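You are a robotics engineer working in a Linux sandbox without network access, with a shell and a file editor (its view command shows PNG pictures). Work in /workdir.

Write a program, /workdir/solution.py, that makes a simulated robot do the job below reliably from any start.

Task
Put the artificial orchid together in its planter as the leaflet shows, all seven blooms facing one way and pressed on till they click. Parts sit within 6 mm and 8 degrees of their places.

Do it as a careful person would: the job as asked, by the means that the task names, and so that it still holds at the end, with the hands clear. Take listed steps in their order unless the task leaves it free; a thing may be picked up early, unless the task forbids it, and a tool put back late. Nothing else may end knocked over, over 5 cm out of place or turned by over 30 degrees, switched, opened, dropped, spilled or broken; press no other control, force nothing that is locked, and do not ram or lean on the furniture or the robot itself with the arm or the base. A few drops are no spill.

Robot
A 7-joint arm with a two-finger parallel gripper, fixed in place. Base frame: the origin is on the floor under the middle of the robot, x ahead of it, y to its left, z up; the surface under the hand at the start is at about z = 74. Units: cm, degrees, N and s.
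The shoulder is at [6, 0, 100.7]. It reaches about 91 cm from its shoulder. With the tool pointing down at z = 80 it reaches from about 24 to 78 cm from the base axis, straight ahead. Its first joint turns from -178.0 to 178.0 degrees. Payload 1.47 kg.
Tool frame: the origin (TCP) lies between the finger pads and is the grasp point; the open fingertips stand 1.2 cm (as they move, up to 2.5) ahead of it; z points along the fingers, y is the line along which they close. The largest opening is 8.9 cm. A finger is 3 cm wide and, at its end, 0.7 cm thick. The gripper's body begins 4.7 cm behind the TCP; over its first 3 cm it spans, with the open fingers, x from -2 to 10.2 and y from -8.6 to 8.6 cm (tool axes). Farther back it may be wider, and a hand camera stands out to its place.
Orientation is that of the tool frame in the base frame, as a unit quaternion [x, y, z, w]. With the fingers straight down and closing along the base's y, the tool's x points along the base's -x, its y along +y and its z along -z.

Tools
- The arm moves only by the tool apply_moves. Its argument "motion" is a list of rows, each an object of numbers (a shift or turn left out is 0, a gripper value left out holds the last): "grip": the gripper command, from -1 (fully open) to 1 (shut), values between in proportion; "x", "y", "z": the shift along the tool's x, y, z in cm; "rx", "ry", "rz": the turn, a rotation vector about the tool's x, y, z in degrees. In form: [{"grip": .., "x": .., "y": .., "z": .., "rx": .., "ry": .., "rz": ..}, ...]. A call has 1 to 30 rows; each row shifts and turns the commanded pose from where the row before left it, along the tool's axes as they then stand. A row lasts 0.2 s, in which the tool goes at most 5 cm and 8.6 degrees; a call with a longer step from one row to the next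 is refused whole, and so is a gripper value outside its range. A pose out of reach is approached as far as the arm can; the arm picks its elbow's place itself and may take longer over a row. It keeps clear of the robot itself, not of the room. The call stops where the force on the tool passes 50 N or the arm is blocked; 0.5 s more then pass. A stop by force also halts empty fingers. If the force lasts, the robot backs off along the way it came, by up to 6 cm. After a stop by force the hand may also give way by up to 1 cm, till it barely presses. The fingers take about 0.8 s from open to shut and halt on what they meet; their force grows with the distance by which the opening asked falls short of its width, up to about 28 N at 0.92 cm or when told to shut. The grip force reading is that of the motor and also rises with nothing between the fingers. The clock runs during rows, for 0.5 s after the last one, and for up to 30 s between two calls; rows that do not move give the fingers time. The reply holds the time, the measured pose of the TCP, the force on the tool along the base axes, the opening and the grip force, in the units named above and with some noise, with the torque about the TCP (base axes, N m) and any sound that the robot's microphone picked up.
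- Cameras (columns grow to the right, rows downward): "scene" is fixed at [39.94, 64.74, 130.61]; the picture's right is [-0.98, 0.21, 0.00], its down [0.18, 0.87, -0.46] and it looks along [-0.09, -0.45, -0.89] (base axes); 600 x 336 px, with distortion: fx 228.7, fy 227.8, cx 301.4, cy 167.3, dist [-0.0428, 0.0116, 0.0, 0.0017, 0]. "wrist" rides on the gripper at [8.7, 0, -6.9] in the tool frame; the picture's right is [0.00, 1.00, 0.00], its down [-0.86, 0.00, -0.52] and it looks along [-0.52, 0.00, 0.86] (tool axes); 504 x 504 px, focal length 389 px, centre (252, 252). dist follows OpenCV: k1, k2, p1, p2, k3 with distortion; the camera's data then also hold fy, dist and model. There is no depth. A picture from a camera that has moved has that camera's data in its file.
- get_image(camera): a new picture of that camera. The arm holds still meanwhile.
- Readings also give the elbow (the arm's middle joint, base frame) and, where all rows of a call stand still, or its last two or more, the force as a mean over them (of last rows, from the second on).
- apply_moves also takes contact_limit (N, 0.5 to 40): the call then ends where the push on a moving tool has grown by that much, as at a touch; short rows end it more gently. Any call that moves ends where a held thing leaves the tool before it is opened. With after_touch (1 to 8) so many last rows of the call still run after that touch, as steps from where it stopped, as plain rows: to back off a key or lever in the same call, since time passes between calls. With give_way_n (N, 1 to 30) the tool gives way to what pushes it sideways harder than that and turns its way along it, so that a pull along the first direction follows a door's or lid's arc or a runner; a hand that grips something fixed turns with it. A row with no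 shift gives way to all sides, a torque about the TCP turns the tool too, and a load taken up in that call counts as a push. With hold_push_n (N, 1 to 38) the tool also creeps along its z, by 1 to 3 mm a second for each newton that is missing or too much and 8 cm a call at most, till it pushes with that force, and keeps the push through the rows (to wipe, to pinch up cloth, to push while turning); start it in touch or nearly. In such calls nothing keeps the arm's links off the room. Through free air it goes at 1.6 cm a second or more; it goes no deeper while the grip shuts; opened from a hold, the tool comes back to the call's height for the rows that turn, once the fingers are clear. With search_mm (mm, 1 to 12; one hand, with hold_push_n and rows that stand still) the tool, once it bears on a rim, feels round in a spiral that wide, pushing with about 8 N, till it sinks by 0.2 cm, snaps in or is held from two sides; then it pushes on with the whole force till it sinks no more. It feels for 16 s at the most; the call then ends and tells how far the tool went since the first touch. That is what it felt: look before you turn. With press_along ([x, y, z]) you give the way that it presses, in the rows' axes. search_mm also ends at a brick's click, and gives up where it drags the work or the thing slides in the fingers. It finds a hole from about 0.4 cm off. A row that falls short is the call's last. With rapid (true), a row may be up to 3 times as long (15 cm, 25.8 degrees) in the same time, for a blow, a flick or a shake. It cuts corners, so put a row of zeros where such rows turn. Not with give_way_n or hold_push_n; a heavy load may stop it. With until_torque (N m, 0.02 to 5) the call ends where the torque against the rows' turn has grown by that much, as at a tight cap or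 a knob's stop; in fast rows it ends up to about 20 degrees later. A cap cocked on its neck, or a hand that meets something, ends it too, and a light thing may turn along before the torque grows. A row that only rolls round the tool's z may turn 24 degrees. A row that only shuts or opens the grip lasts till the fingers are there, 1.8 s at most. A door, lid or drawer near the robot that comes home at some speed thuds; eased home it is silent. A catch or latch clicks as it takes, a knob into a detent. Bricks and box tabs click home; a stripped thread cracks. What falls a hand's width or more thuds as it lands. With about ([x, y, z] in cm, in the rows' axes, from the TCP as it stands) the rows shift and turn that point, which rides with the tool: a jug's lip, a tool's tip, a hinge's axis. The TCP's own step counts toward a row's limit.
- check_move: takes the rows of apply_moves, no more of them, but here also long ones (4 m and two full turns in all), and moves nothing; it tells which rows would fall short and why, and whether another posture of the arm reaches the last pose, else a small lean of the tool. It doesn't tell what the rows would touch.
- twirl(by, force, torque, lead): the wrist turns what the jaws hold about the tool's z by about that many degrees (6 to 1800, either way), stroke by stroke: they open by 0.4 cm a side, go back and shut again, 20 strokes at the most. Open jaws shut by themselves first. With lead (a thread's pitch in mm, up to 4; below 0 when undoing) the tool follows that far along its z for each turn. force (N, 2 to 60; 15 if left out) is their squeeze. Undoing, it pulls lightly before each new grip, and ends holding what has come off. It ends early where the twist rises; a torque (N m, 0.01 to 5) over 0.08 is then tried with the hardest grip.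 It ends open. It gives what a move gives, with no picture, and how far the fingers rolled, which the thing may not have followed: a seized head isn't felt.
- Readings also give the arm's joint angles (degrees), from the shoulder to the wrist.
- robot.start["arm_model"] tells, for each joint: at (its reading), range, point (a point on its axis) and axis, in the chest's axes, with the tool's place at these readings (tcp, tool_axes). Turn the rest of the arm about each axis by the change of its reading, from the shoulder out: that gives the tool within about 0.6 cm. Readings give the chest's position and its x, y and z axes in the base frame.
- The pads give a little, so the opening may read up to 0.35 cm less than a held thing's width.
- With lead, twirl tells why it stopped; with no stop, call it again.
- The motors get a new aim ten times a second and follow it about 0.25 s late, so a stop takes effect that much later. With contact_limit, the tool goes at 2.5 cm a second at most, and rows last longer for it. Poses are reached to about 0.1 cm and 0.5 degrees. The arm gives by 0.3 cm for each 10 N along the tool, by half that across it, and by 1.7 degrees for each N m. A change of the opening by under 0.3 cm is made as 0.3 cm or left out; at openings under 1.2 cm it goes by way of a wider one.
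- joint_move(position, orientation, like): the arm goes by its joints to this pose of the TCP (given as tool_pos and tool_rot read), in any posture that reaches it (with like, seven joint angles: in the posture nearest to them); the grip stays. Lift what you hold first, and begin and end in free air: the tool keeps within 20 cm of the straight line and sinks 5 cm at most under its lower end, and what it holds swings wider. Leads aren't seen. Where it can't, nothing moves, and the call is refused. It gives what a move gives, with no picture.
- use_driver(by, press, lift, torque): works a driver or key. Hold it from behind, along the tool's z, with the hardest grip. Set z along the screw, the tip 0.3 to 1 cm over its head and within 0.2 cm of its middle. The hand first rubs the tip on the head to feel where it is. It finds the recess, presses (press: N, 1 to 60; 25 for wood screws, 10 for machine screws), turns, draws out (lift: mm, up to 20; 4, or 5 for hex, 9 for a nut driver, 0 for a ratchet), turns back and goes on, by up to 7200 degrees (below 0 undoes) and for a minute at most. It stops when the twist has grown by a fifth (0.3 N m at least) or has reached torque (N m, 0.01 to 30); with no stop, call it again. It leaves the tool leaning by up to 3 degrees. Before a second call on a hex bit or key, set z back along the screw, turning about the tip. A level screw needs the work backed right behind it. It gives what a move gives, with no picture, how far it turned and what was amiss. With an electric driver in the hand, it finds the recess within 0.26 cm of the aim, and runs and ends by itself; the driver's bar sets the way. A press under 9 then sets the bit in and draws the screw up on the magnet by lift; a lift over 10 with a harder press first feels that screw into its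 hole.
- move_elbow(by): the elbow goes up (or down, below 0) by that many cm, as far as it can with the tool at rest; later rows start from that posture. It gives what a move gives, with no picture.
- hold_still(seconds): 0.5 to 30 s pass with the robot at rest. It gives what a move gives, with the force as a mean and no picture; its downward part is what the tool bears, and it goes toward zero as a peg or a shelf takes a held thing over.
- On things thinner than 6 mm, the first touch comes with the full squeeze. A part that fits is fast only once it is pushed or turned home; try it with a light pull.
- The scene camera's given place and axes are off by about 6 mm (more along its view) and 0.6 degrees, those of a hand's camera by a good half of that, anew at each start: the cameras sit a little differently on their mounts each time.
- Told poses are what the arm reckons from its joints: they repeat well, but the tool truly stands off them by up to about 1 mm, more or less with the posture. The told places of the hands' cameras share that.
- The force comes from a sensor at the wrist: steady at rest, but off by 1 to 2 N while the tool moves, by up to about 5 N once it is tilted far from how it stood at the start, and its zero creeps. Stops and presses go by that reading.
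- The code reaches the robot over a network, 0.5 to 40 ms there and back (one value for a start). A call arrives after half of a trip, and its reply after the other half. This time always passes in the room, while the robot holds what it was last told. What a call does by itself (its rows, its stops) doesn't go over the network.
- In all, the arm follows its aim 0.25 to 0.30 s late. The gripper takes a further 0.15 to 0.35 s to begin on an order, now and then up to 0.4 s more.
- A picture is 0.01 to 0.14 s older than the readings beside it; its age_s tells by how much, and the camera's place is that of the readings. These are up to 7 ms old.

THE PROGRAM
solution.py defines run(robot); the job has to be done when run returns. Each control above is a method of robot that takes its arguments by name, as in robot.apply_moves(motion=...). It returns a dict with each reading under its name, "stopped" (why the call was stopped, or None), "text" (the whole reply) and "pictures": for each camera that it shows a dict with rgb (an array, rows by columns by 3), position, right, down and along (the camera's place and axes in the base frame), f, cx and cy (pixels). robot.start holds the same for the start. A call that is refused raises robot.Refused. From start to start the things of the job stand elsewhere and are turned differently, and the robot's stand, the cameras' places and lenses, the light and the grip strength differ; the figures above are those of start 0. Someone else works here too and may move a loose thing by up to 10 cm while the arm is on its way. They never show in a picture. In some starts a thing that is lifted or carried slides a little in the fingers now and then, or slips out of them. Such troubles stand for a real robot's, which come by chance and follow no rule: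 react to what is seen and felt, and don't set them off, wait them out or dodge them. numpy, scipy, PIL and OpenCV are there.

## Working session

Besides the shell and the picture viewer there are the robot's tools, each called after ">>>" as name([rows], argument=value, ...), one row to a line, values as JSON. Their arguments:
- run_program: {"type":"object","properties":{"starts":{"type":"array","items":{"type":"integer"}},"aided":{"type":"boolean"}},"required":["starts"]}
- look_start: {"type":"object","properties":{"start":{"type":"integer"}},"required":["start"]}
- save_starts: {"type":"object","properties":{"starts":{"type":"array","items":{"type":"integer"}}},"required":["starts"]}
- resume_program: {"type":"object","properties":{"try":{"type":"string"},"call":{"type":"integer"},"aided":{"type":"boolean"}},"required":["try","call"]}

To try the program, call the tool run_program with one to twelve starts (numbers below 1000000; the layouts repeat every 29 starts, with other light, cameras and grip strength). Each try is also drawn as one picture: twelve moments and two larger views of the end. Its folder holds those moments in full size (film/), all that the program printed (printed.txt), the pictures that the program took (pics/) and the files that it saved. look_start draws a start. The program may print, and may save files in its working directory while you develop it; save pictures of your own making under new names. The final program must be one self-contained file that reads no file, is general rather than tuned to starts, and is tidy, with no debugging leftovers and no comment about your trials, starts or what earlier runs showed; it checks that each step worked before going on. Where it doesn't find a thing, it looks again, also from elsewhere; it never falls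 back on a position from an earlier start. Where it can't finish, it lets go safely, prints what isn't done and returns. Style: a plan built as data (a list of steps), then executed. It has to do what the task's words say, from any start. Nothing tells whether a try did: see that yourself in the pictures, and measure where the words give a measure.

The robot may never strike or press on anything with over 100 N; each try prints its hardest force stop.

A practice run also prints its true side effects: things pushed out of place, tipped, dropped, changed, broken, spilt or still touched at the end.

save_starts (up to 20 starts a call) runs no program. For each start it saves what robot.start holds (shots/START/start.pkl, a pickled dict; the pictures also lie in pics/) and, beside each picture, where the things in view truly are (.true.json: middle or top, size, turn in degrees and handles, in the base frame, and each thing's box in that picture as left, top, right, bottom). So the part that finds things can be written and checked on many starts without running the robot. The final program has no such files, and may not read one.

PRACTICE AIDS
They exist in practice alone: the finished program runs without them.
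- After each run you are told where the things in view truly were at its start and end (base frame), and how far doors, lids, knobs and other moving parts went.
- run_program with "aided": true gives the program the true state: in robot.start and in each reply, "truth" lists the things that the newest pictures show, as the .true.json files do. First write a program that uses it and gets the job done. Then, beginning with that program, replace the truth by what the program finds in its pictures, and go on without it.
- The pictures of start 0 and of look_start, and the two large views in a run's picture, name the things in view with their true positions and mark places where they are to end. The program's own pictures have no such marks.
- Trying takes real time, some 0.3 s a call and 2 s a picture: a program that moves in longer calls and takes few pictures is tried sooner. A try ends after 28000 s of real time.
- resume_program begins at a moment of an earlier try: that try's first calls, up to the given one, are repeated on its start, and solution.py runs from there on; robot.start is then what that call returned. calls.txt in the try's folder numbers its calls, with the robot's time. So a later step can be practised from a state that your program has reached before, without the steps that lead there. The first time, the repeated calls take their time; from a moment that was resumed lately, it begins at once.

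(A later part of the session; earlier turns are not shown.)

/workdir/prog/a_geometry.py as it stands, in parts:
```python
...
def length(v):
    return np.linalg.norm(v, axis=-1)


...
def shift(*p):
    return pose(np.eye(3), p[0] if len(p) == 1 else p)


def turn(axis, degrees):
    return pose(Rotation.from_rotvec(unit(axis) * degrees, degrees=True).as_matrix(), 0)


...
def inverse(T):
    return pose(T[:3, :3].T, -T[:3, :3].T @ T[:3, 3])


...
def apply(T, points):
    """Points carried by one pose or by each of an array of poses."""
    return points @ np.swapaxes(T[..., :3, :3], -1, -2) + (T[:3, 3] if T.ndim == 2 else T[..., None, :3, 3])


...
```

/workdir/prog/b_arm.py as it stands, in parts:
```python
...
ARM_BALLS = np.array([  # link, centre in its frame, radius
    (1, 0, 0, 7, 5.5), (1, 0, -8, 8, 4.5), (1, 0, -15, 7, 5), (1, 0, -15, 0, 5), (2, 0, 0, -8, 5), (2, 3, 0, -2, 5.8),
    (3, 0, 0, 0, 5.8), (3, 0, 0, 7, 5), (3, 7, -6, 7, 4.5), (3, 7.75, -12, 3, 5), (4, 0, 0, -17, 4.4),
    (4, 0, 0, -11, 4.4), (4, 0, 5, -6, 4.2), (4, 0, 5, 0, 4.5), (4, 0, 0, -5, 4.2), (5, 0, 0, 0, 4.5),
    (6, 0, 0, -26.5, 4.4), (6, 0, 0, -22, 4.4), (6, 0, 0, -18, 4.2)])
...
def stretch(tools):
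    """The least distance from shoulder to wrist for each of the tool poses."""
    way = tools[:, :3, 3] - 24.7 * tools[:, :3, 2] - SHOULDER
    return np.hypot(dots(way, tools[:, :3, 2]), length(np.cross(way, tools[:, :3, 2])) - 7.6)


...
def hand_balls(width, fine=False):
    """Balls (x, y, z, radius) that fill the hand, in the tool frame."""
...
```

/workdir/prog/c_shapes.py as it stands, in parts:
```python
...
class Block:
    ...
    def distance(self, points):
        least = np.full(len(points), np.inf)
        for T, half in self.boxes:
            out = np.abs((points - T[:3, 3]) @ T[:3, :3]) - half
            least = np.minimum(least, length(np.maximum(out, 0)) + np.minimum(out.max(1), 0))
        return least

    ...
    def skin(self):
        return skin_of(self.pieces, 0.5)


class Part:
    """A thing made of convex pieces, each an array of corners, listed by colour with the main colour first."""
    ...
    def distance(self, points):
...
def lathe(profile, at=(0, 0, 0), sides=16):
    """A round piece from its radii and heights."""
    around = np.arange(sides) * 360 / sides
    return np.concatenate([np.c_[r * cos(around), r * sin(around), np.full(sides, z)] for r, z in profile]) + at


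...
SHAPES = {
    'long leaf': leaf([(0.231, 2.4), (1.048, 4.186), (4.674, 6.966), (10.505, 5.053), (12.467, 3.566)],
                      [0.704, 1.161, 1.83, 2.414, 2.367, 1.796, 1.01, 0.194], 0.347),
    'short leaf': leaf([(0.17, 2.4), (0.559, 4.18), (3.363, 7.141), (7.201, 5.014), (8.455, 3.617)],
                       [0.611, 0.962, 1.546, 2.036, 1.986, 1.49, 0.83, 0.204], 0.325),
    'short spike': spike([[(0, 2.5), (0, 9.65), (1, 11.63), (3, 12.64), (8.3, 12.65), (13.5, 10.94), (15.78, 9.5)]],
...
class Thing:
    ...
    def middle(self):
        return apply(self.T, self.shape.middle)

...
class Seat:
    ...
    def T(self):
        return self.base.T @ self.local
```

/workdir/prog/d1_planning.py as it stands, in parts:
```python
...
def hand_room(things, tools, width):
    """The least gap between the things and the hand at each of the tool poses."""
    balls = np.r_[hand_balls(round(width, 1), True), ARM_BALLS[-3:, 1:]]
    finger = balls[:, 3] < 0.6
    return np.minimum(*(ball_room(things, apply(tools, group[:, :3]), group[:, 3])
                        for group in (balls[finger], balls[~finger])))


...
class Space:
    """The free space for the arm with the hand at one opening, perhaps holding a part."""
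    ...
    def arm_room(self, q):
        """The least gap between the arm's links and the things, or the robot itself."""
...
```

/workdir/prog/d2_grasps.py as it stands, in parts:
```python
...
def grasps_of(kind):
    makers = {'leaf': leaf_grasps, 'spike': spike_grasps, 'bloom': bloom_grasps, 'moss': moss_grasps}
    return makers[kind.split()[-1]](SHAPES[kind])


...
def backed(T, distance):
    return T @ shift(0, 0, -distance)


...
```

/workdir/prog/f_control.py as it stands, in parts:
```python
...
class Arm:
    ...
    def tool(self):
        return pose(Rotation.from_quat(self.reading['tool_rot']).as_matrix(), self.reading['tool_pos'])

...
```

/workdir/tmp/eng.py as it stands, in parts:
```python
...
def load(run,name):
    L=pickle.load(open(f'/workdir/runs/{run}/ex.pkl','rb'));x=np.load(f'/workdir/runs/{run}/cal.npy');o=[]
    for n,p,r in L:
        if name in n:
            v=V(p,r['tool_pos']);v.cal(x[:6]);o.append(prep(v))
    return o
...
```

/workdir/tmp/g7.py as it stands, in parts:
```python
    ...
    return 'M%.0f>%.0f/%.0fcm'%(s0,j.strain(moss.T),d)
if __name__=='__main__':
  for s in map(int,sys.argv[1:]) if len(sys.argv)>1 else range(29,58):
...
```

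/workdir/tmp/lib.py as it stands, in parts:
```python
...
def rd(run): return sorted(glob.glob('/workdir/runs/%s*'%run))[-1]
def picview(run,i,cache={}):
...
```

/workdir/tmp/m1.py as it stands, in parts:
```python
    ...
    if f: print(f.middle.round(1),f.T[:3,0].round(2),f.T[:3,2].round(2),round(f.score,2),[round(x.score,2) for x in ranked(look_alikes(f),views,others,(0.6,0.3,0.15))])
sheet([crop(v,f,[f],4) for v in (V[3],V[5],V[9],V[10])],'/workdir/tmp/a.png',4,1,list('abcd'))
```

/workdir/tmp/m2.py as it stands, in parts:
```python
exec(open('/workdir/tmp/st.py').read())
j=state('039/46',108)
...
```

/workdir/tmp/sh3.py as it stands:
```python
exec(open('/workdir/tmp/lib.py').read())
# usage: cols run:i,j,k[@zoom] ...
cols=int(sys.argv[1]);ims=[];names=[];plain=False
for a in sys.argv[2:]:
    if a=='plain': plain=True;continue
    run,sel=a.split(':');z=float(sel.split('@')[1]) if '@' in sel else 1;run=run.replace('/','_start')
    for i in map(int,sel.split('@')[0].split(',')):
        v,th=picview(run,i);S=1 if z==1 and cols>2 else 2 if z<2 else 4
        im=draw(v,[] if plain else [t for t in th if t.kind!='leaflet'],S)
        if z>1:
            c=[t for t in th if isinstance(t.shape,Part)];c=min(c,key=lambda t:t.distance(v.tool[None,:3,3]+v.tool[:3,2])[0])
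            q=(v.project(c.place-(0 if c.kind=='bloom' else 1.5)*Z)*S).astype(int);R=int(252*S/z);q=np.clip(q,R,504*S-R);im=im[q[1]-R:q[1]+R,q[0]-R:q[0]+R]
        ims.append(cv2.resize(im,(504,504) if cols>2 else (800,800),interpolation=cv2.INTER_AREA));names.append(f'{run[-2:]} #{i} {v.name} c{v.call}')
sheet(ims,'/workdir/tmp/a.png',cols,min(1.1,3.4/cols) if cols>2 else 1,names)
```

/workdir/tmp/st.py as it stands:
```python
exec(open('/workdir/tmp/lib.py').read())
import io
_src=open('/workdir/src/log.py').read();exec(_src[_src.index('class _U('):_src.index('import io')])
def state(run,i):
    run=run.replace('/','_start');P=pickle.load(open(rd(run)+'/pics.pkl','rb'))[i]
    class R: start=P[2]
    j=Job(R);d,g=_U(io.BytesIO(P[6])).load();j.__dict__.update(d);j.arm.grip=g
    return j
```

```bash
cd /workdir && awk '$1>700 && $1<875' runs/040_start52/log.txt | cut -c1-200 | grep -v "go \[" | head -50
```

```text
 712.0    plan bloom[58.3,20.3,74.7] [1] -> None 
 712.0    plan bloom[45.4,28.0,77.1] [1] -> <bloom[45.4,28.0,77.1] cap0 lean 43/45 seat:short spike[3.0,0.0,13.5]90 cost 195> 
 712.0    plan bloom[48.6,16.2,77.1] [1] -> <bloom[48.6,16.2,77.1] cap0 lean 2/1 seat:short spike[3.0,0.0,13.5]90 cost 27> 
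 712.0    plan bloom[50.6,23.6,77.1] [1] -> <bloom[50.6,23.6,77.1] cap0 lean 2/1 seat:short spike[3.0,0.0,13.5]90 cost 27> 
 712.0    plan bloom[55.7,19.1,77.1] [1] -> <bloom[55.7,19.1,77.1] cap0 lean 2/1 seat:short spike[3.0,0.0,13.5]90 cost 29> 
 712.0    plan bloom[60.8,14.6,77.1] [1] -> <bloom[60.8,14.6,77.1] cap0 lean 2/1 seat:short spike[3.0,0.0,13.5]90 cost 28> 
 712.0     plan bloom[58.3,20.3,74.7] [8] -> None 
 712.0    plan_over_rack bloom[58.3,20.3,74.7] [1] -> None 
 712.0     plan bloom[45.4,28.0,77.1] [12] -> <bloom[45.4,28.0,77.1] petals0 lean 17/15 seat:bloom rack[6.8,-3.0,1.9]-0 cost 184> (2s)
 712.0    plan_over_rack bloom[45.4,28.0,77.1] [1] -> <bloom[45.4,28.0,77.1] petals0 lean 17/15 seat:bloom rack[6.8,-3.0,1.9]-0 cost 236> (2s)
 712.0     plan bloom[48.6,16.2,77.1] [12] -> <bloom[48.6,16.2,77.1] cap0 lean 2/0 seat:bloom rack[6.8,-3.0,1.9]180 cost 25> 
 712.0    plan_over_rack bloom[48.6,16.2,77.1] [1] -> <bloom[48.6,16.2,77.1] cap0 lean 2/0 seat:bloom rack[6.8,-3.0,1.9]180 cost 72> 
 712.0     plan bloom[50.6,23.6,77.1] [12] -> <bloom[50.6,23.6,77.1] cap0 lean 2/0 seat:bloom rack[6.8,-3.0,1.9]180 cost 25> 
 712.0    plan_over_rack bloom[50.6,23.6,77.1] [1] -> <bloom[50.6,23.6,77.1] cap0 lean 2/0 seat:bloom rack[6.8,-3.0,1.9]180 cost 72> 
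 712.0     plan bloom[55.7,19.1,77.1] [9] -> <bloom[55.7,19.1,77.1] cap0 lean 2/0 seat:bloom rack[6.8,-3.0,1.9]180 cost 29> 
 712.0    plan_over_rack bloom[55.7,19.1,77.1] [1] -> <bloom[55.7,19.1,77.1] cap0 lean 2/0 seat:bloom rack[6.8,-3.0,1.9]180 cost 76> 
 712.0     plan bloom[60.8,14.6,77.1] [12] -> <bloom[60.8,14.6,77.1] cap0 lean 2/0 seat:bloom rack[6.8,-3.0,1.9]180 cost 26> 
 712.0    plan_over_rack bloom[60.8,14.6,77.1] [1] -> <bloom[60.8,14.6,77.1] cap0 lean 2/0 seat:bloom rack[6.8,-3.0,1.9]180 cost 73> 
 712.0     plan bloom[58.3,20.3,74.7] [32] -> None 
 712.0     plan bloom[58.3,20.3,74.7] [32] -> None 
 712.0     plan bloom[58.3,20.3,74.7] [8] -> <bloom[58.3,20.3,74.7] petals0 lean 12/12 seat:room[1.3,44.6,76.1]-101 cost 162> 
 712.0    plan_over_table bloom[58.3,20.3,74.7] [1] -> <bloom[58.3,20.3,74.7] petals0 lean 12/12 seat:room[1.3,44.6,76.1]-101 cost 412> (5s)
 712.0   choose bloom [1] -> <bloom[58.3,20.3,74.7] petals0 lean 12/12 seat:room[1.3,44.6,76.1]-101 cost 412> (19s)
 712.0   pick <bloom[58.3,20.3,74.7] petals0 lean 12/12 seat:room[1.3,44.6,76.1]-101 cost 412>
 739.7     #83 track bloom True (0.99, 110) [-0.02  0.    0.05] [ 0.  -0.6 -0.7] err [0.1 0.1 0.1]
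 742.4      move 4 left [-0.02 -0.03  0.07] F [ 0.3 -0.4 -0.5] w 6.08 
 742.4      shut w 4.36 F [0.4, -0.4, -0.4]
 746.9     #84 track_hold bloom True ((0.97, 98), (1.0, 97), 3) [ 0.08 -0.04  0.04] [ 0.3 -1.8 -0.1] err [ 0.1 -0.   0.2]
 746.9    plan bloom[58.3,20.3,77.7] [1] -> None 
 746.9     plan bloom[58.3,20.3,77.7] [8] -> None 
 746.9    plan_over_rack bloom[58.3,20.3,77.7] [1] -> None 
 746.9     plan bloom[58.3,20.3,77.7] [32] -> None 
 746.9     plan bloom[58.3,20.3,77.7] [32] -> None 
 746.9     plan bloom[58.3,20.3,77.7] [8] -> <bloom[58.3,20.3,77.7] petals0 lean 12/12 seat:room[3.5,44.2,76.1]127 cost 5> 
 746.9    plan_over_table bloom[58.3,20.3,77.7] [1] -> <bloom[58.3,20.3,77.7] petals0 lean 12/12 seat:room[3.5,44.2,76.1]127 cost 255> (3s)
 746.9   choose bloom [1] -> <bloom[58.3,20.3,77.7] petals0 lean 12/12 seat:room[3.5,44.2,76.1]127 cost 255> (3s)
 746.9   lay_down seat:room[3.5,44.2,76.1]127
 759.7      move 3 left [ 0.01 -0.02  0.  ] F [ 0.1  0.  -0.1] w 4.36 
 762.3    examine bloom[3.4,44.2,74.8]
 795.9    plan bloom[3.4,44.3,74.8] [1] -> None 
 795.9    plan bloom[45.4,28.0,77.1] [1] -> <bloom[45.4,28.0,77.1] cap0 lean 43/45 seat:short spike[3.0,0.0,13.5]90 cost 203> 
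 795.9    plan bloom[48.6,16.2,77.1] [1] -> <bloom[48.6,16.2,77.1] cap0 lean 2/1 seat:short spike[3.0,0.0,13.5]90 cost 31> 
 795.9    plan bloom[50.6,23.6,77.1] [1] -> <bloom[50.6,23.6,77.1] cap0 lean 2/1 seat:short spike[3.0,0.0,13.5]90 cost 32> 
 795.9    plan bloom[55.7,19.1,77.1] [1] -> <bloom[55.7,19.1,77.1] cap0 lean 2/1 seat:short spike[3.0,0.0,13.5]90 cost 31> 
 795.9    plan bloom[60.8,14.6,77.1] [1] -> <bloom[60.8,14.6,77.1] cap0 lean 2/1 seat:short spike[3.0,0.0,13.5]90 cost 33> 
 795.9     plan bloom[3.4,44.3,74.8] [8] -> None 
 795.9    plan_over_rack bloom[3.4,44.3,74.8] [1] -> None 
 795.9     plan bloom[45.4,28.0,77.1] [12] -> <bloom[45.4,28.0,77.1] petals0 lean 17/15 seat:bloom rack[6.8,-3.0,1.9]90 cost 189> (3s)
 795.9    plan_over_rack bloom[45.4,28.0,77.1] [1] -> <bloom[45.4,28.0,77.1] petals0 lean 17/15 seat:bloom rack[6.8,-3.0,1.9]90 cost 252> (3s)
 795.9     plan bloom[48.6,16.2,77.1] [12] -> <bloom[48.6,16.2,77.1] cap0 lean 2/0 seat:bloom rack[6.8,-3.0,1.9]-90 cost 25> 
```

View /workdir/runs/040_start52/film.png

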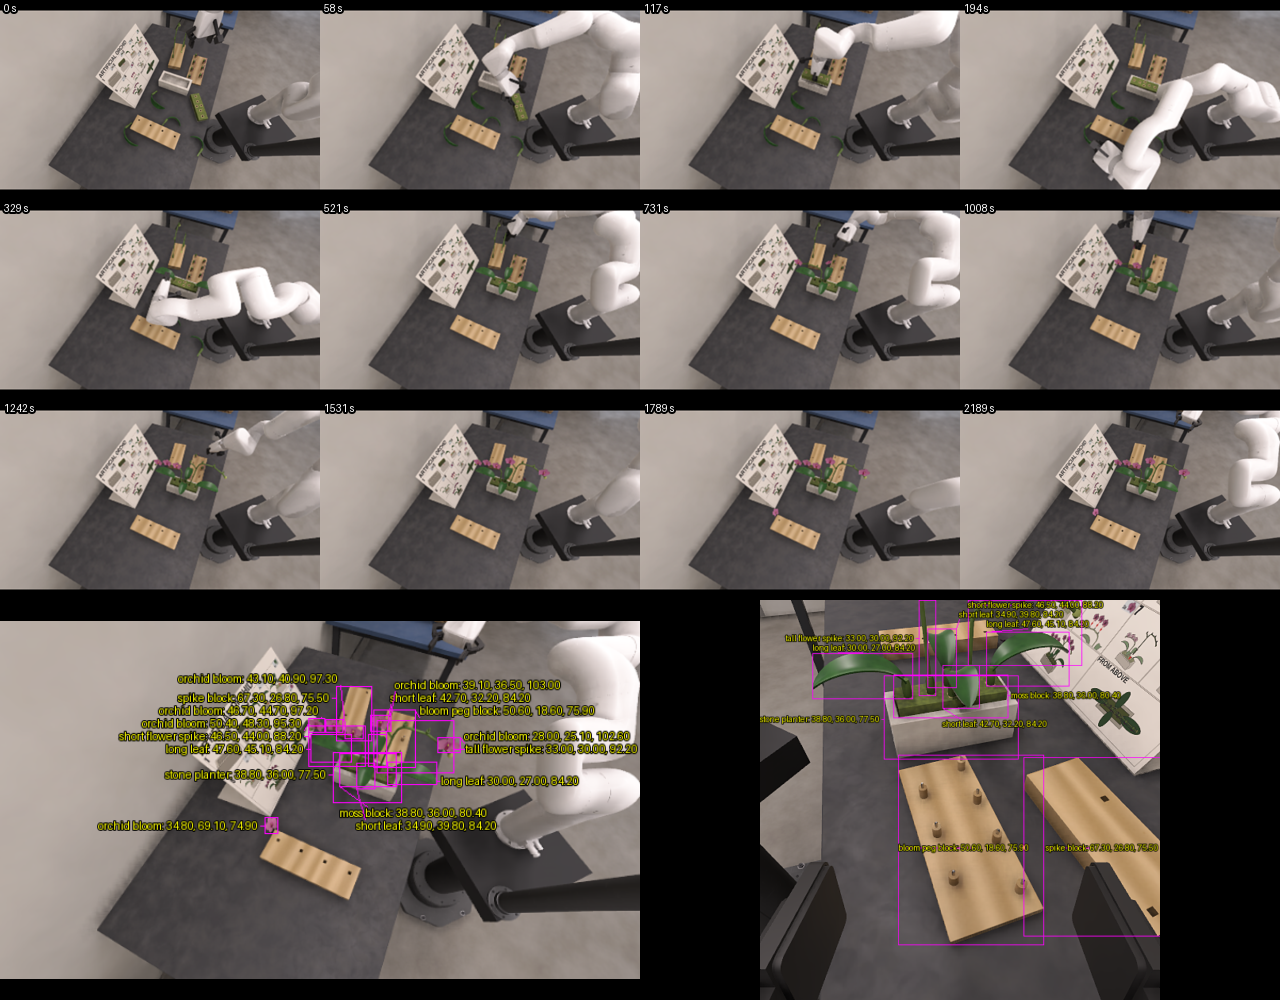

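```bash
cd /workdir && cat > tmp/top.py <<'E'
exec(open('/workdir/tmp/st.py').read())
def top(j,S=6,tools=()):
    im=np.full((130*S,130*S,3),40,'u1');P=lambda p:np.c_[(95-p[:,1])*S,(110-p[:,0])*S].astype(np.int32)
    for r in (45,60,75): cv2.circle(im,(95*S,110*S),r*S,(70,70,70),1)
    L=[(apply(t.T,p),t) for t in j.things[1:] for p in t.shape.pieces]
    for p,t in sorted(L,key=lambda x:x[0][:,2].max()):
        c={'planter':(220,220,220),'moss':(40,120,90),'leaflet':(160,160,160),'rack':(120,170,200),'leaf':(60,150,40),'spike':(30,220,200),'bloom':(200,100,230) if t.seat else (0,0,255)}[t.sort]
        cv2.fillConvexPoly(im,cv2.convexHull(P(p)),c)
    if j.ground is not None: cv2.polylines(im,[cv2.convexHull(P(j.ground.points))],1,(255,100,0),1)
    return im
def npics(run): return len(pickle.load(open(rd(run.replace('/','_start'))+'/pics.pkl','rb')))
if __name__=='__main__' and sys.argv[0].endswith('top.py'):
    ims=[]
    for a in sys.argv[1:]:
        run,i=a.split(':');j=state(run,int(i));ims.append(top(j,5));cv2.putText(ims[-1],a,(5,20),0,.6,(0,255,255),1)
        for t in j.things:
            if isinstance(t.shape,Part) and not t.seat: print(a,t.kind,t.middle.round(1),'up',t.T[2,:3].round(2))
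    cv2.imwrite('/workdir/tmp/a.png',np.hstack(ims))
E
grep -n "met something beside\|no way\|not where" runs/040_start51/log.txt | head -3;  awk '$1>1500 && $1<1522' runs/040_start51/log.txt | cut -c1-200; awk '$1>600 && $1<655' runs/040_start51/log.txt | cut -c1-200 | grep -v "fit_parts\|make_room"; python tmp/top.py 040/51:-1 040/52:-1 040/48:-1
```

```text
140: 428.5     REFUSED joint_move it found no way there; nothing [105.  13. -28. 140.  18. -29. -97.]
141: 428.5     REFUSED joint_move it found no way there; nothing [102.  23. -18. 137.  35. -44. -83.]
253: 653.0     TROUBLE the bloom is not where it was
1515.2     #178 track bloom rack True (1.0, 20) [-0.01 -0.04 -0.  ] [0. 0. 0.] 
1515.2     #178 track bloom True (0.98, 98) [0.05 0.07 0.01] [-0.7  3.9  5.2] err [-0.1 -0.2 -0.1]
1517.6      move 4 left [-0.21 -0.01 -1.29] F [ 0.7 -1.8  1.2] w 2.75 STOP
1518.8    TROUBLE the fingers met something beside the bloom
1518.8  survey
 626.8    #81 track planter True (0.97, 196) [ 0.06  0.07 -0.02] [-0.   0.  -0.1] err [ 0. -0. -0.]
 626.8    #81 track leaf rack True (1.0, 470) [-0.03  0.01 -0.03] [-0.  0.  0.] err [0. 0. 0.]
 626.8    #81 track bloom rack True (1.0, 189) [-0.01 -0.04  0.01] [ 0. -0.  0.] 
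 626.8    #81 track spike rack True (1.0, 202) [-0.   -0.02 -0.01] [-0.  0.  0.] 
 626.8    #81 track leaflet True ((0.81, 136), (0.76, 136), 25) [ 0.03  0.09 -0.47] [0.1 0.2 0.2] 
 626.8    #81 track moss True (0.98, 237) [-0.01 -0.04  0.02] [ 0. -0.  0.] err [-0.  0.  0.]
 626.8    examine bloom[66.6,13.0,74.4]
 643.3     go [7] -> False 
 643.3     go [7] -> False 
 653.0     go [6] -> False 
 653.0     go [6] -> False 
 653.0     go [7] -> False 
 653.0     go [6] -> False 
 653.0     go [7] -> False 
 653.0     go [7] -> False 
 653.0     TROUBLE the bloom is not where it was
 653.0  survey
040/51:-1 bloom [59.5 32.3 75.2] up [ 0.84  0.55 -0.04]
040/51:-1 bloom [57.5 26.9 74.5] up [-1. -0. -0.]
040/52:-1 bloom [34.5 69.3 75.2] up [ 0.84  0.54 -0.04]
```

View /workdir/tmp/a.png

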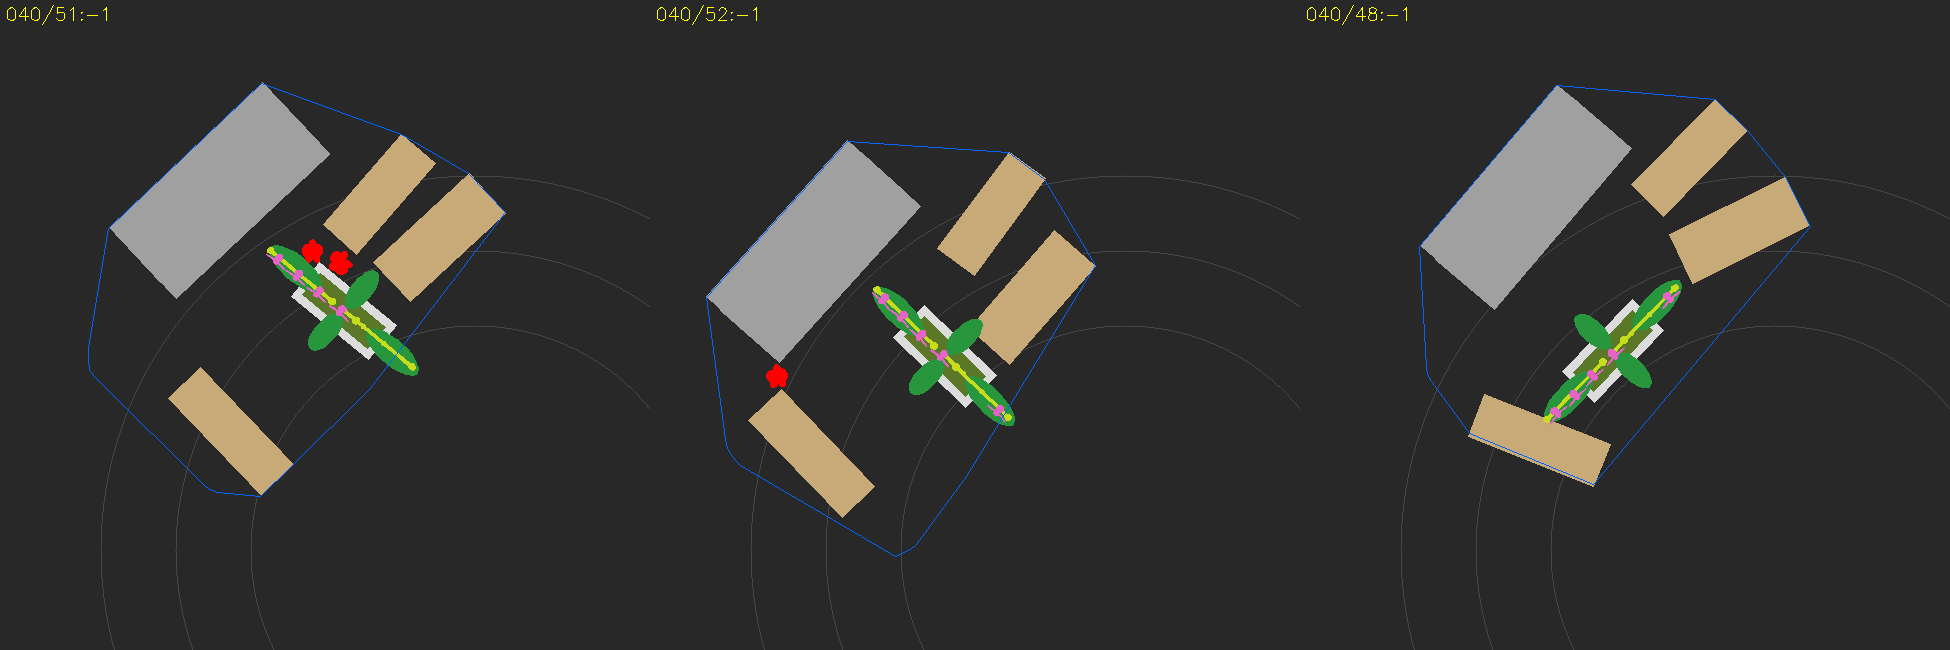

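```bash
cd /workdir && python tmp/sh3.py 2 040/51:178@3 040/51:188@3; grep -n "#18[0-9] track bloom " runs/040_start51/log.txt | cut -c1-150
```

```text
796:1553.1    #187 track bloom rack True (1.0, 211) [-0.02  0.   -0.01] [ 0. -0. -0.] 
800:1553.1    #187 track bloom True (0.41, 217) [-0.07 -0.11 -0.01] [ 0.4 -5.3 -3. ] err [-0.1 -0.1 -0.1]
801:1553.1    #187 track bloom True (0.93, 110) [-0.02  0.01  0.03] [ 0.1 -0.4  0.2] err [-0.   0.1  0.2]
802:1553.1    #187 track bloom True (0.95, 182) [-0.04  0.04 -0.07] [-0.3 -0.1 -0.3] err [ 0.  -0.  -0.1]
833:1576.3     #188 track bloom rack True (1.0, 20) [0.01 0.01 0.01] [-0.   0.   0.1] 
834:1576.3     #188 track bloom True (0.93, 97) [0.08 0.1  0.01] [-0.3  5.3  3.1] err [-0.1 -0.1 -0.1]
```

View /workdir/tmp/a.png

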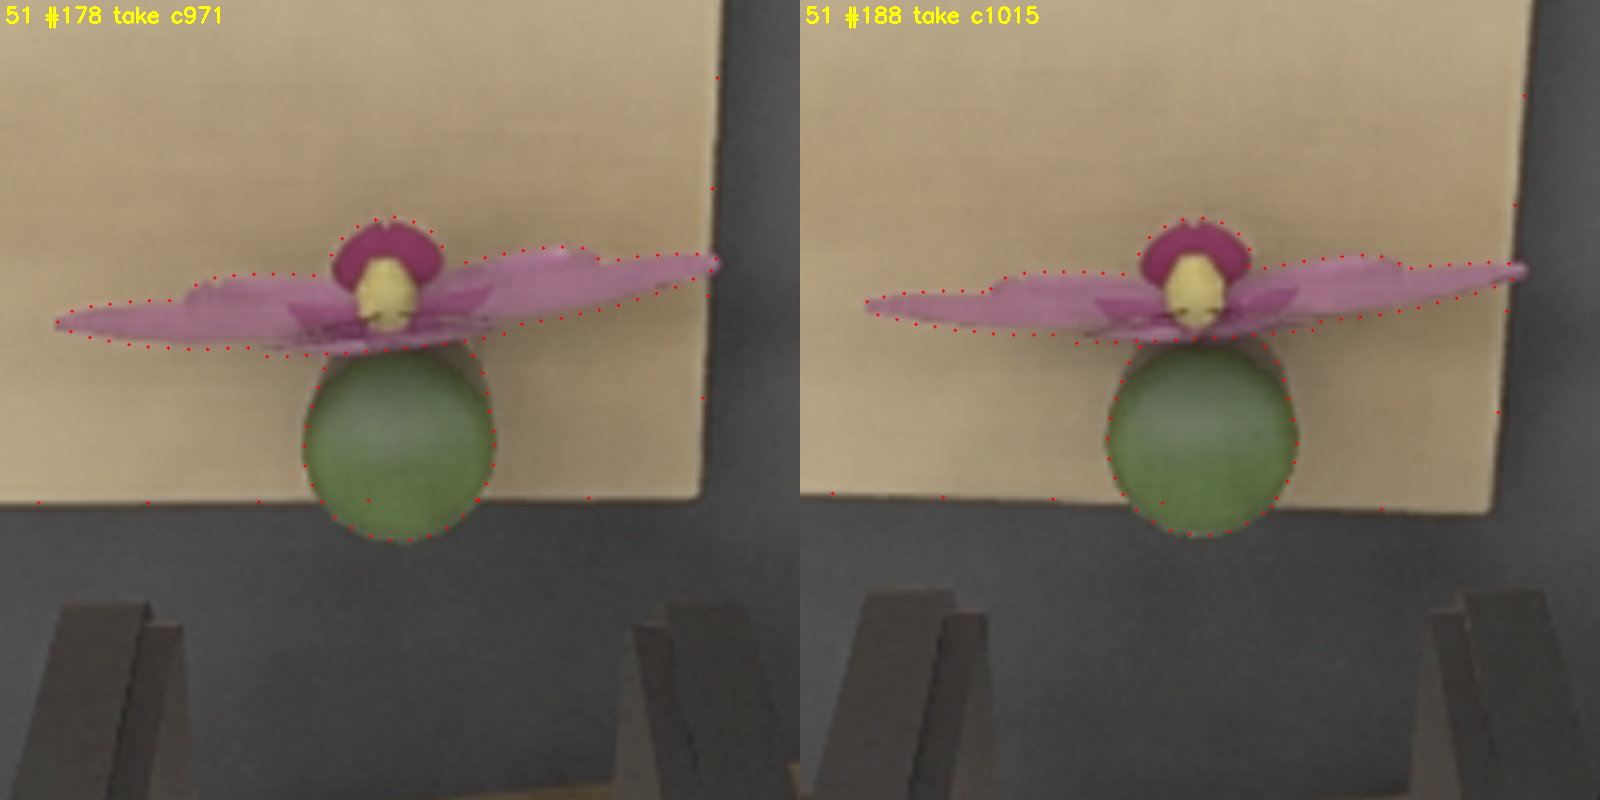

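```bash
cd /workdir && cat > tmp/m4.py <<'E'
exec(open('/workdir/tmp/st.py').read())
fam=grasps_of('bloom')[0]
disc=Part(pink=[apply(shift(0,0,1.2)@turn(Y,90),lathe([(2.3,.75),(2.3,1.1)],sides=24))])
own=[Thing('own',np.eye(4),disc)];vis=[Thing('own',np.eye(4),SHAPES['bloom'])]
for G,c in list(zip(fam.poses,fam.costs))[:len(fam.poses)//2]:
    lean=np.degrees(np.arctan2(-G[0,2],-G[2,2]))
    if lean<-65: continue
    r=[hand_room(own,backed(G,b)[None],fam.opening)[0] for b in (0,.5,1,1.5,2.5)]
    print('%4.0f'%lean,G[:3,3].round(2),'cost %.0f'%c,np.round(r,2),hand_room(own,G[None],1.45)[0].round(2),'vis',hand_room(vis,G[None],fam.opening)[0].round(2))
for i in (179,189):
  j=state('040/51',i)
P=pickle.load(open(rd('040_start51')+'/pics.pkl','rb'))
for i in (178,188):
    v,th=picview('040_start51',i);b=min([t for t in th if t.kind=='bloom'],key=lambda t:length(t.place-v.tool[:3,3]))
    G=inverse(b.T)@v.tool@shift(0,0,3);print(G.round(2))
    T=v.tool@shift(0,0,1.7)
    print([(t.kind,hand_room([t],T[None],2.7)[0].round(2)) for t in th if hand_room([t],T[None],2.7)[0]<4],stretch(T[None]),v.reading['joint angles'])
    print(Space(th,2.7).arm_room(np.array([v.reading['joint angles']])))
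E
python tmp/m4.py
```

```text
 -60 [-2.15  0.    1.19] cost 55 [0.05 0.49 0.92 1.35 2.21] 0.04 vis 0.29
 -60 [-2.31  0.    1.51] cost 54 [0.22 0.64 1.08 1.51 2.37] 0.21 vis 0.45
 -60 [-2.05  0.    1.36] cost 56 [-0.03  0.38  0.82  1.25  2.11] -0.03 vis 0.19
 -60 [-2.21  0.    1.68] cost 55 [0.11 0.55 0.97 1.41 2.28] 0.1 vis 0.36
 -60 [-2.11  0.    1.86] cost 58 [0.01 0.44 0.88 1.31 2.18] -0.0 vis 0.27
 -45 [-2.06  0.    1.74] cost 49 [0.05 0.4  0.75 1.11 1.81] 0.04 vis 0.29
 -45 [-2.13  0.    2.09] cost 47 [0.12 0.47 0.82 1.18 1.9 ] 0.11 vis 0.36
 -45 [-1.98  0.    2.24] cost 53 [0.   0.33 0.68 1.04 1.78] 0.01 vis 0.23
 -30 [-1.97  0.    2.51] cost 38 [0.23 0.48 0.73 0.98 1.53] 0.23 vis 0.47
 -30 [-1.82  0.    2.25] cost 36 [0.09 0.34 0.58 0.83 1.34] 0.08 vis 0.31
 -30 [-1.8   0.    2.61] cost 42 [0.07 0.31 0.56 0.81 1.39] 0.06 vis 0.3
 -15 [-1.54  0.    2.97] cost 29 [0.23 0.36 0.49 0.62 1.01] 0.23 vis 0.46
 -15 [-1.46  0.    2.68] cost 22 [0.15 0.28 0.41 0.54 0.84] 0.15 vis 0.39
 -15 [-1.38  0.    2.39] cost 25 [0.08 0.2  0.33 0.46 0.73] 0.07 vis 0.3
 -15 [-1.34  0.    3.02] cost 35 [0.04 0.17 0.3  0.42 0.85] 0.05 vis 0.27
 -15 [-1.27  0.    2.73] cost 32 [-0.04  0.11  0.22  0.35  0.68] -0.05 vis 0.19
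  -0 [-1.    0.    3.31] cost 20 [0.25 0.25 0.25 0.25 0.49] 0.25 vis 0.48
  -0 [-1.    0.    3.01] cost 13 [0.25 0.25 0.25 0.25 0.31] 0.25 vis 0.47
  -0 [-1.    0.    2.71] cost 10 [0.25 0.25 0.25 0.25 0.25] 0.25 vis 0.47
  -0 [-0.8   0.    3.31] cost 24 [0.05 0.05 0.05 0.06 0.37] 0.05 vis 0.3
  -0 [-0.8   0.    3.01] cost 18 [0.05 0.05 0.05 0.05 0.16] 0.05 vis 0.28
  -0 [-0.8   0.    2.71] cost 15 [0.05 0.05 0.05 0.05 0.05] 0.05 vis 0.28
[[ 0.94 -0.09  0.32 -1.69]
 [-0.09 -1.   -0.01  0.1 ]
 [ 0.32 -0.02 -0.95  2.85]
 [ 0.    0.    0.    1.  ]]
[('bloom rack', np.float64(3.55)), ('spike rack', np.float64(3.07)), ('bloom', np.float64(0.72)), ('short leaf', np.float64(0.61))] [54.48978958] [35.8, 38.0, -19.7, 87.0, 7.6, 68.4, 152.9]
[5.34799672]
[[ 0.94 -0.05  0.35 -1.64]
 [-0.05 -1.   -0.02  0.06]
 [ 0.35 -0.   -0.94  2.88]
 [ 0.    0.    0.    1.  ]]
[('bloom rack', np.float64(3.54)), ('spike rack', np.float64(3.2)), ('bloom', np.float64(0.74)), ('short leaf', np.float64(0.59))] [55.05268399] [33.2, 38.7, -16.2, 85.0, 4.7, 70.4, 152.5]
[5.56777652]
```

```bash
cd /workdir && cat > tmp/m4.py <<'E'
exec(open('/workdir/tmp/st.py').read())
for i in (178,188):
    v,th=picview('040_start51',i)
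    T=v.tool@shift(0,0,1.7)
    B=np.r_[hand_balls(2.7,True),ARM_BALLS[-3:,1:]]
    for t in th:
        if t.kind=='short leaf':
            g=t.distance(apply(T,B[:,:3]))-B[:,3];k=np.argsort(g)[:3]
            if g[k[0]]<3:
                print(B[k].round(1),g[k].round(2));S=apply(inverse(T)@t.T,t.shape.skin);print(S[length(S-B[k[0],:3]).argmin()].round(1), t.shape.skin[length(S-B[k[0],:3]).argmin()].round(1))
E
python tmp/m4.py; grep -h "met something" runs/0[34]*/log.txt | cut -c1-80 | sort | uniq -c | sort -rn | awk '{$1="";$2="";print}' | sort | uniq -c; grep -l "fingers met something" runs/0[34]*/log.txt
```

```text
[[ 0.   3.  -7.   2.6]
 [ 0.   4.1 -4.9  1.4]
 [ 0.   3.4 -3.3  1.2]] [0.61 0.95 1.71]
[ 2.2  4.8 -5.5] [7.7 1.2 4.9]
[[ 0.   3.  -7.   2.6]
 [ 0.   4.1 -4.9  1.4]
 [ 0.   3.4 -3.3  1.2]] [0.59 0.86 1.62]
[ 2.1  4.8 -5.4] [7.7 1.2 4.9]
      6   TROUBLE the fingers met something beside the bloom
      1   TROUBLE the fingers met something beside the short spike
      7   TROUBLE the tall spike met something on its way
runs/039_start45/log.txt
runs/040_start51/log.txt
```

```bash
cd /workdir && cat tmp/g7.py; echo ----; cat tmp/g12.py; grep -n "'table'" prog/*.py; grep -n "ground" prog/*.py
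```

```text
exec(open('/workdir/tmp/lib.py').read())
class R: start={'joint angles':[15,2,0,108,0,69,-130.],'gripper_width':8}
def scene(s):
    m,g,th=pickle.load(open(f'/workdir/tmp/new{s}.pkl','rb'));j=Job(R);j.things+=[Thing(k,T) for k,T in th]
    j.ground=Delaunay(np.concatenate([apply(t.T,t.shape.hull)[:,:2] for t in j.things[1:]]))
    for t in j.things:
        for r in j.things:
            for k,T in RACKS.get(r.kind,()):
                if k==t.kind and length((r.T@T)[:3,3]-t.place)<1: t.seat=Seat(r,T)
    moss,pl=j.the('moss'),j.the('planter');moss.seat=j.seats('moss',pl)[0];moss.T=moss.seat.T
    room(j)
    return j
def room(j):
    moss,pl=j.the('moss'),j.the('planter');s0=j.strain(moss.T)
    t=s0>=1.5 and plan_transfer(moss,[Seat(moss,np.eye(4))],j.besides(moss),j.arm.joints)
    g=j.better_place(t,j.family(pl)) if t else None;d=0
    if g is not None: d=apart(moss.T,g)[0];j.relocate(moss,g)
    return 'M%.0f>%.0f/%.0fcm'%(s0,j.strain(moss.T),d)
if __name__=='__main__':
  for s in map(int,sys.argv[1:]) if len(sys.argv)>1 else range(29,58):
    j=scene(s);moss=j.the('moss');out=[]
    for kind in ('long leaf','short leaf'):
        for _ in range(2):
            t0=time.time()
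            for t in j.every(kind): t.examined=True
            try:
                b=j.choose(kind,j.seats(kind,moss));out.append('%s %s %.0f%s(%.0fs)'%(kind[0],b.family.name+'%.0f'%offset(np.eye(4),b.family.skew)[3],b.cost,'' if b.seat.base is moss else '*' if b.seat.base.kind!='room' else ' REST lean %.0f/%.0f'%(angle((b.part.T@b.grasp)[:3,2],-Z),angle((b.seat.T@b.grasp)[:3,2],-Z)),time.time()-t0));p=b.part
            except Trouble:
                p=[t for t in j.every(kind) if t.base is not moss][0];out.append('%s NONE %s r%.0f/%.0f up %s'%(kind[0],p.place.round(),length(p.place[:2]),length(p.middle[:2]),p.T[2,:3].round(1)))
            p.seat=j.seats(kind,moss)[0];p.T=p.seat.T
    for kind,base,n in (('short spike','moss',1),('bloom','short spike',3),('tall spike','moss',1),('bloom','tall spike',4)):
        for _ in range(n):
            S=j.seats(kind,j.the(base))
            try: b=j.choose(kind,S);p=b.part;out.append('%s %.0f%s'%(b.family.name[0],b.cost,'' if b.seat in S else '*'))
            except Trouble: out.append('NONE '+kind);p=[t for t in j.every(kind) if not t.base or t.base.kind in RACKS][0];b=None
            p.seat=b.seat if b and b.seat in S else S[0];p.T=p.seat.T
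    print(s,'|'.join(out),flush=True)
----
import sys;__name__='x'
exec(open('/workdir/tmp/g7.py').read().replace("    room(j)\n","    j.msg=room(j)\n"))
for s in map(int,sys.argv[1:]):
    j=scene(s);moss=j.the('moss');out=[j.msg]
    for kind in ('long leaf','short leaf'):
        for t,T in zip(j.every(kind),SOCKETS[kind]): t.seat=Seat(moss,T);t.T=t.seat.T
    out.append(room(j))
    for kind,base,n in (('short spike','moss',1),('bloom','short spike',3),('tall spike','moss',1),('bloom','tall spike',4)):
        for _ in range(n):
            S=j.seats(kind,j.the(base))
            try: b=j.choose(kind,S);p=b.part;out.append('%s%.0f%s'%(b.family.name[0].replace('c',''),b.cost,'' if b.seat in S else '*'))
            except Trouble: out.append('NONE');p=[t for t in j.every(kind) if not t.base or t.base.kind in RACKS][0];b=None
            p.seat=b.seat if b and b.seat in S else S[0];p.T=p.seat.T
    print(s,*[o for o in out if o!='M0>0/0cm'],flush=True)
prog/e_vision.py:117:                'table': ramp(g, 35, 45) * (1 - ramp(g, 95, 110)) * plain}
prog/g_bench.py:34:        self.ground = None  # an area that is known to be table
prog/g_bench.py:218:        if self.ground is None:
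prog/g_bench.py:219:            self.ground = Delaunay(np.concatenate([apply(t.T, t.shape.hull)[:, :2] for t in self.things[1:] if not t.base]))
prog/h_job.py:74:            on_table = np.flatnonzero((self.ground.find_simplex(lying[..., :2]) >= 0).all(1))
prog/h_job.py:372:            if (room(way, body) > 1.2 and room(way[-1:], np.r_[body, leaves]) > 2 and self.ground.find_simplex(goal[:2, 3]) >= 0
```

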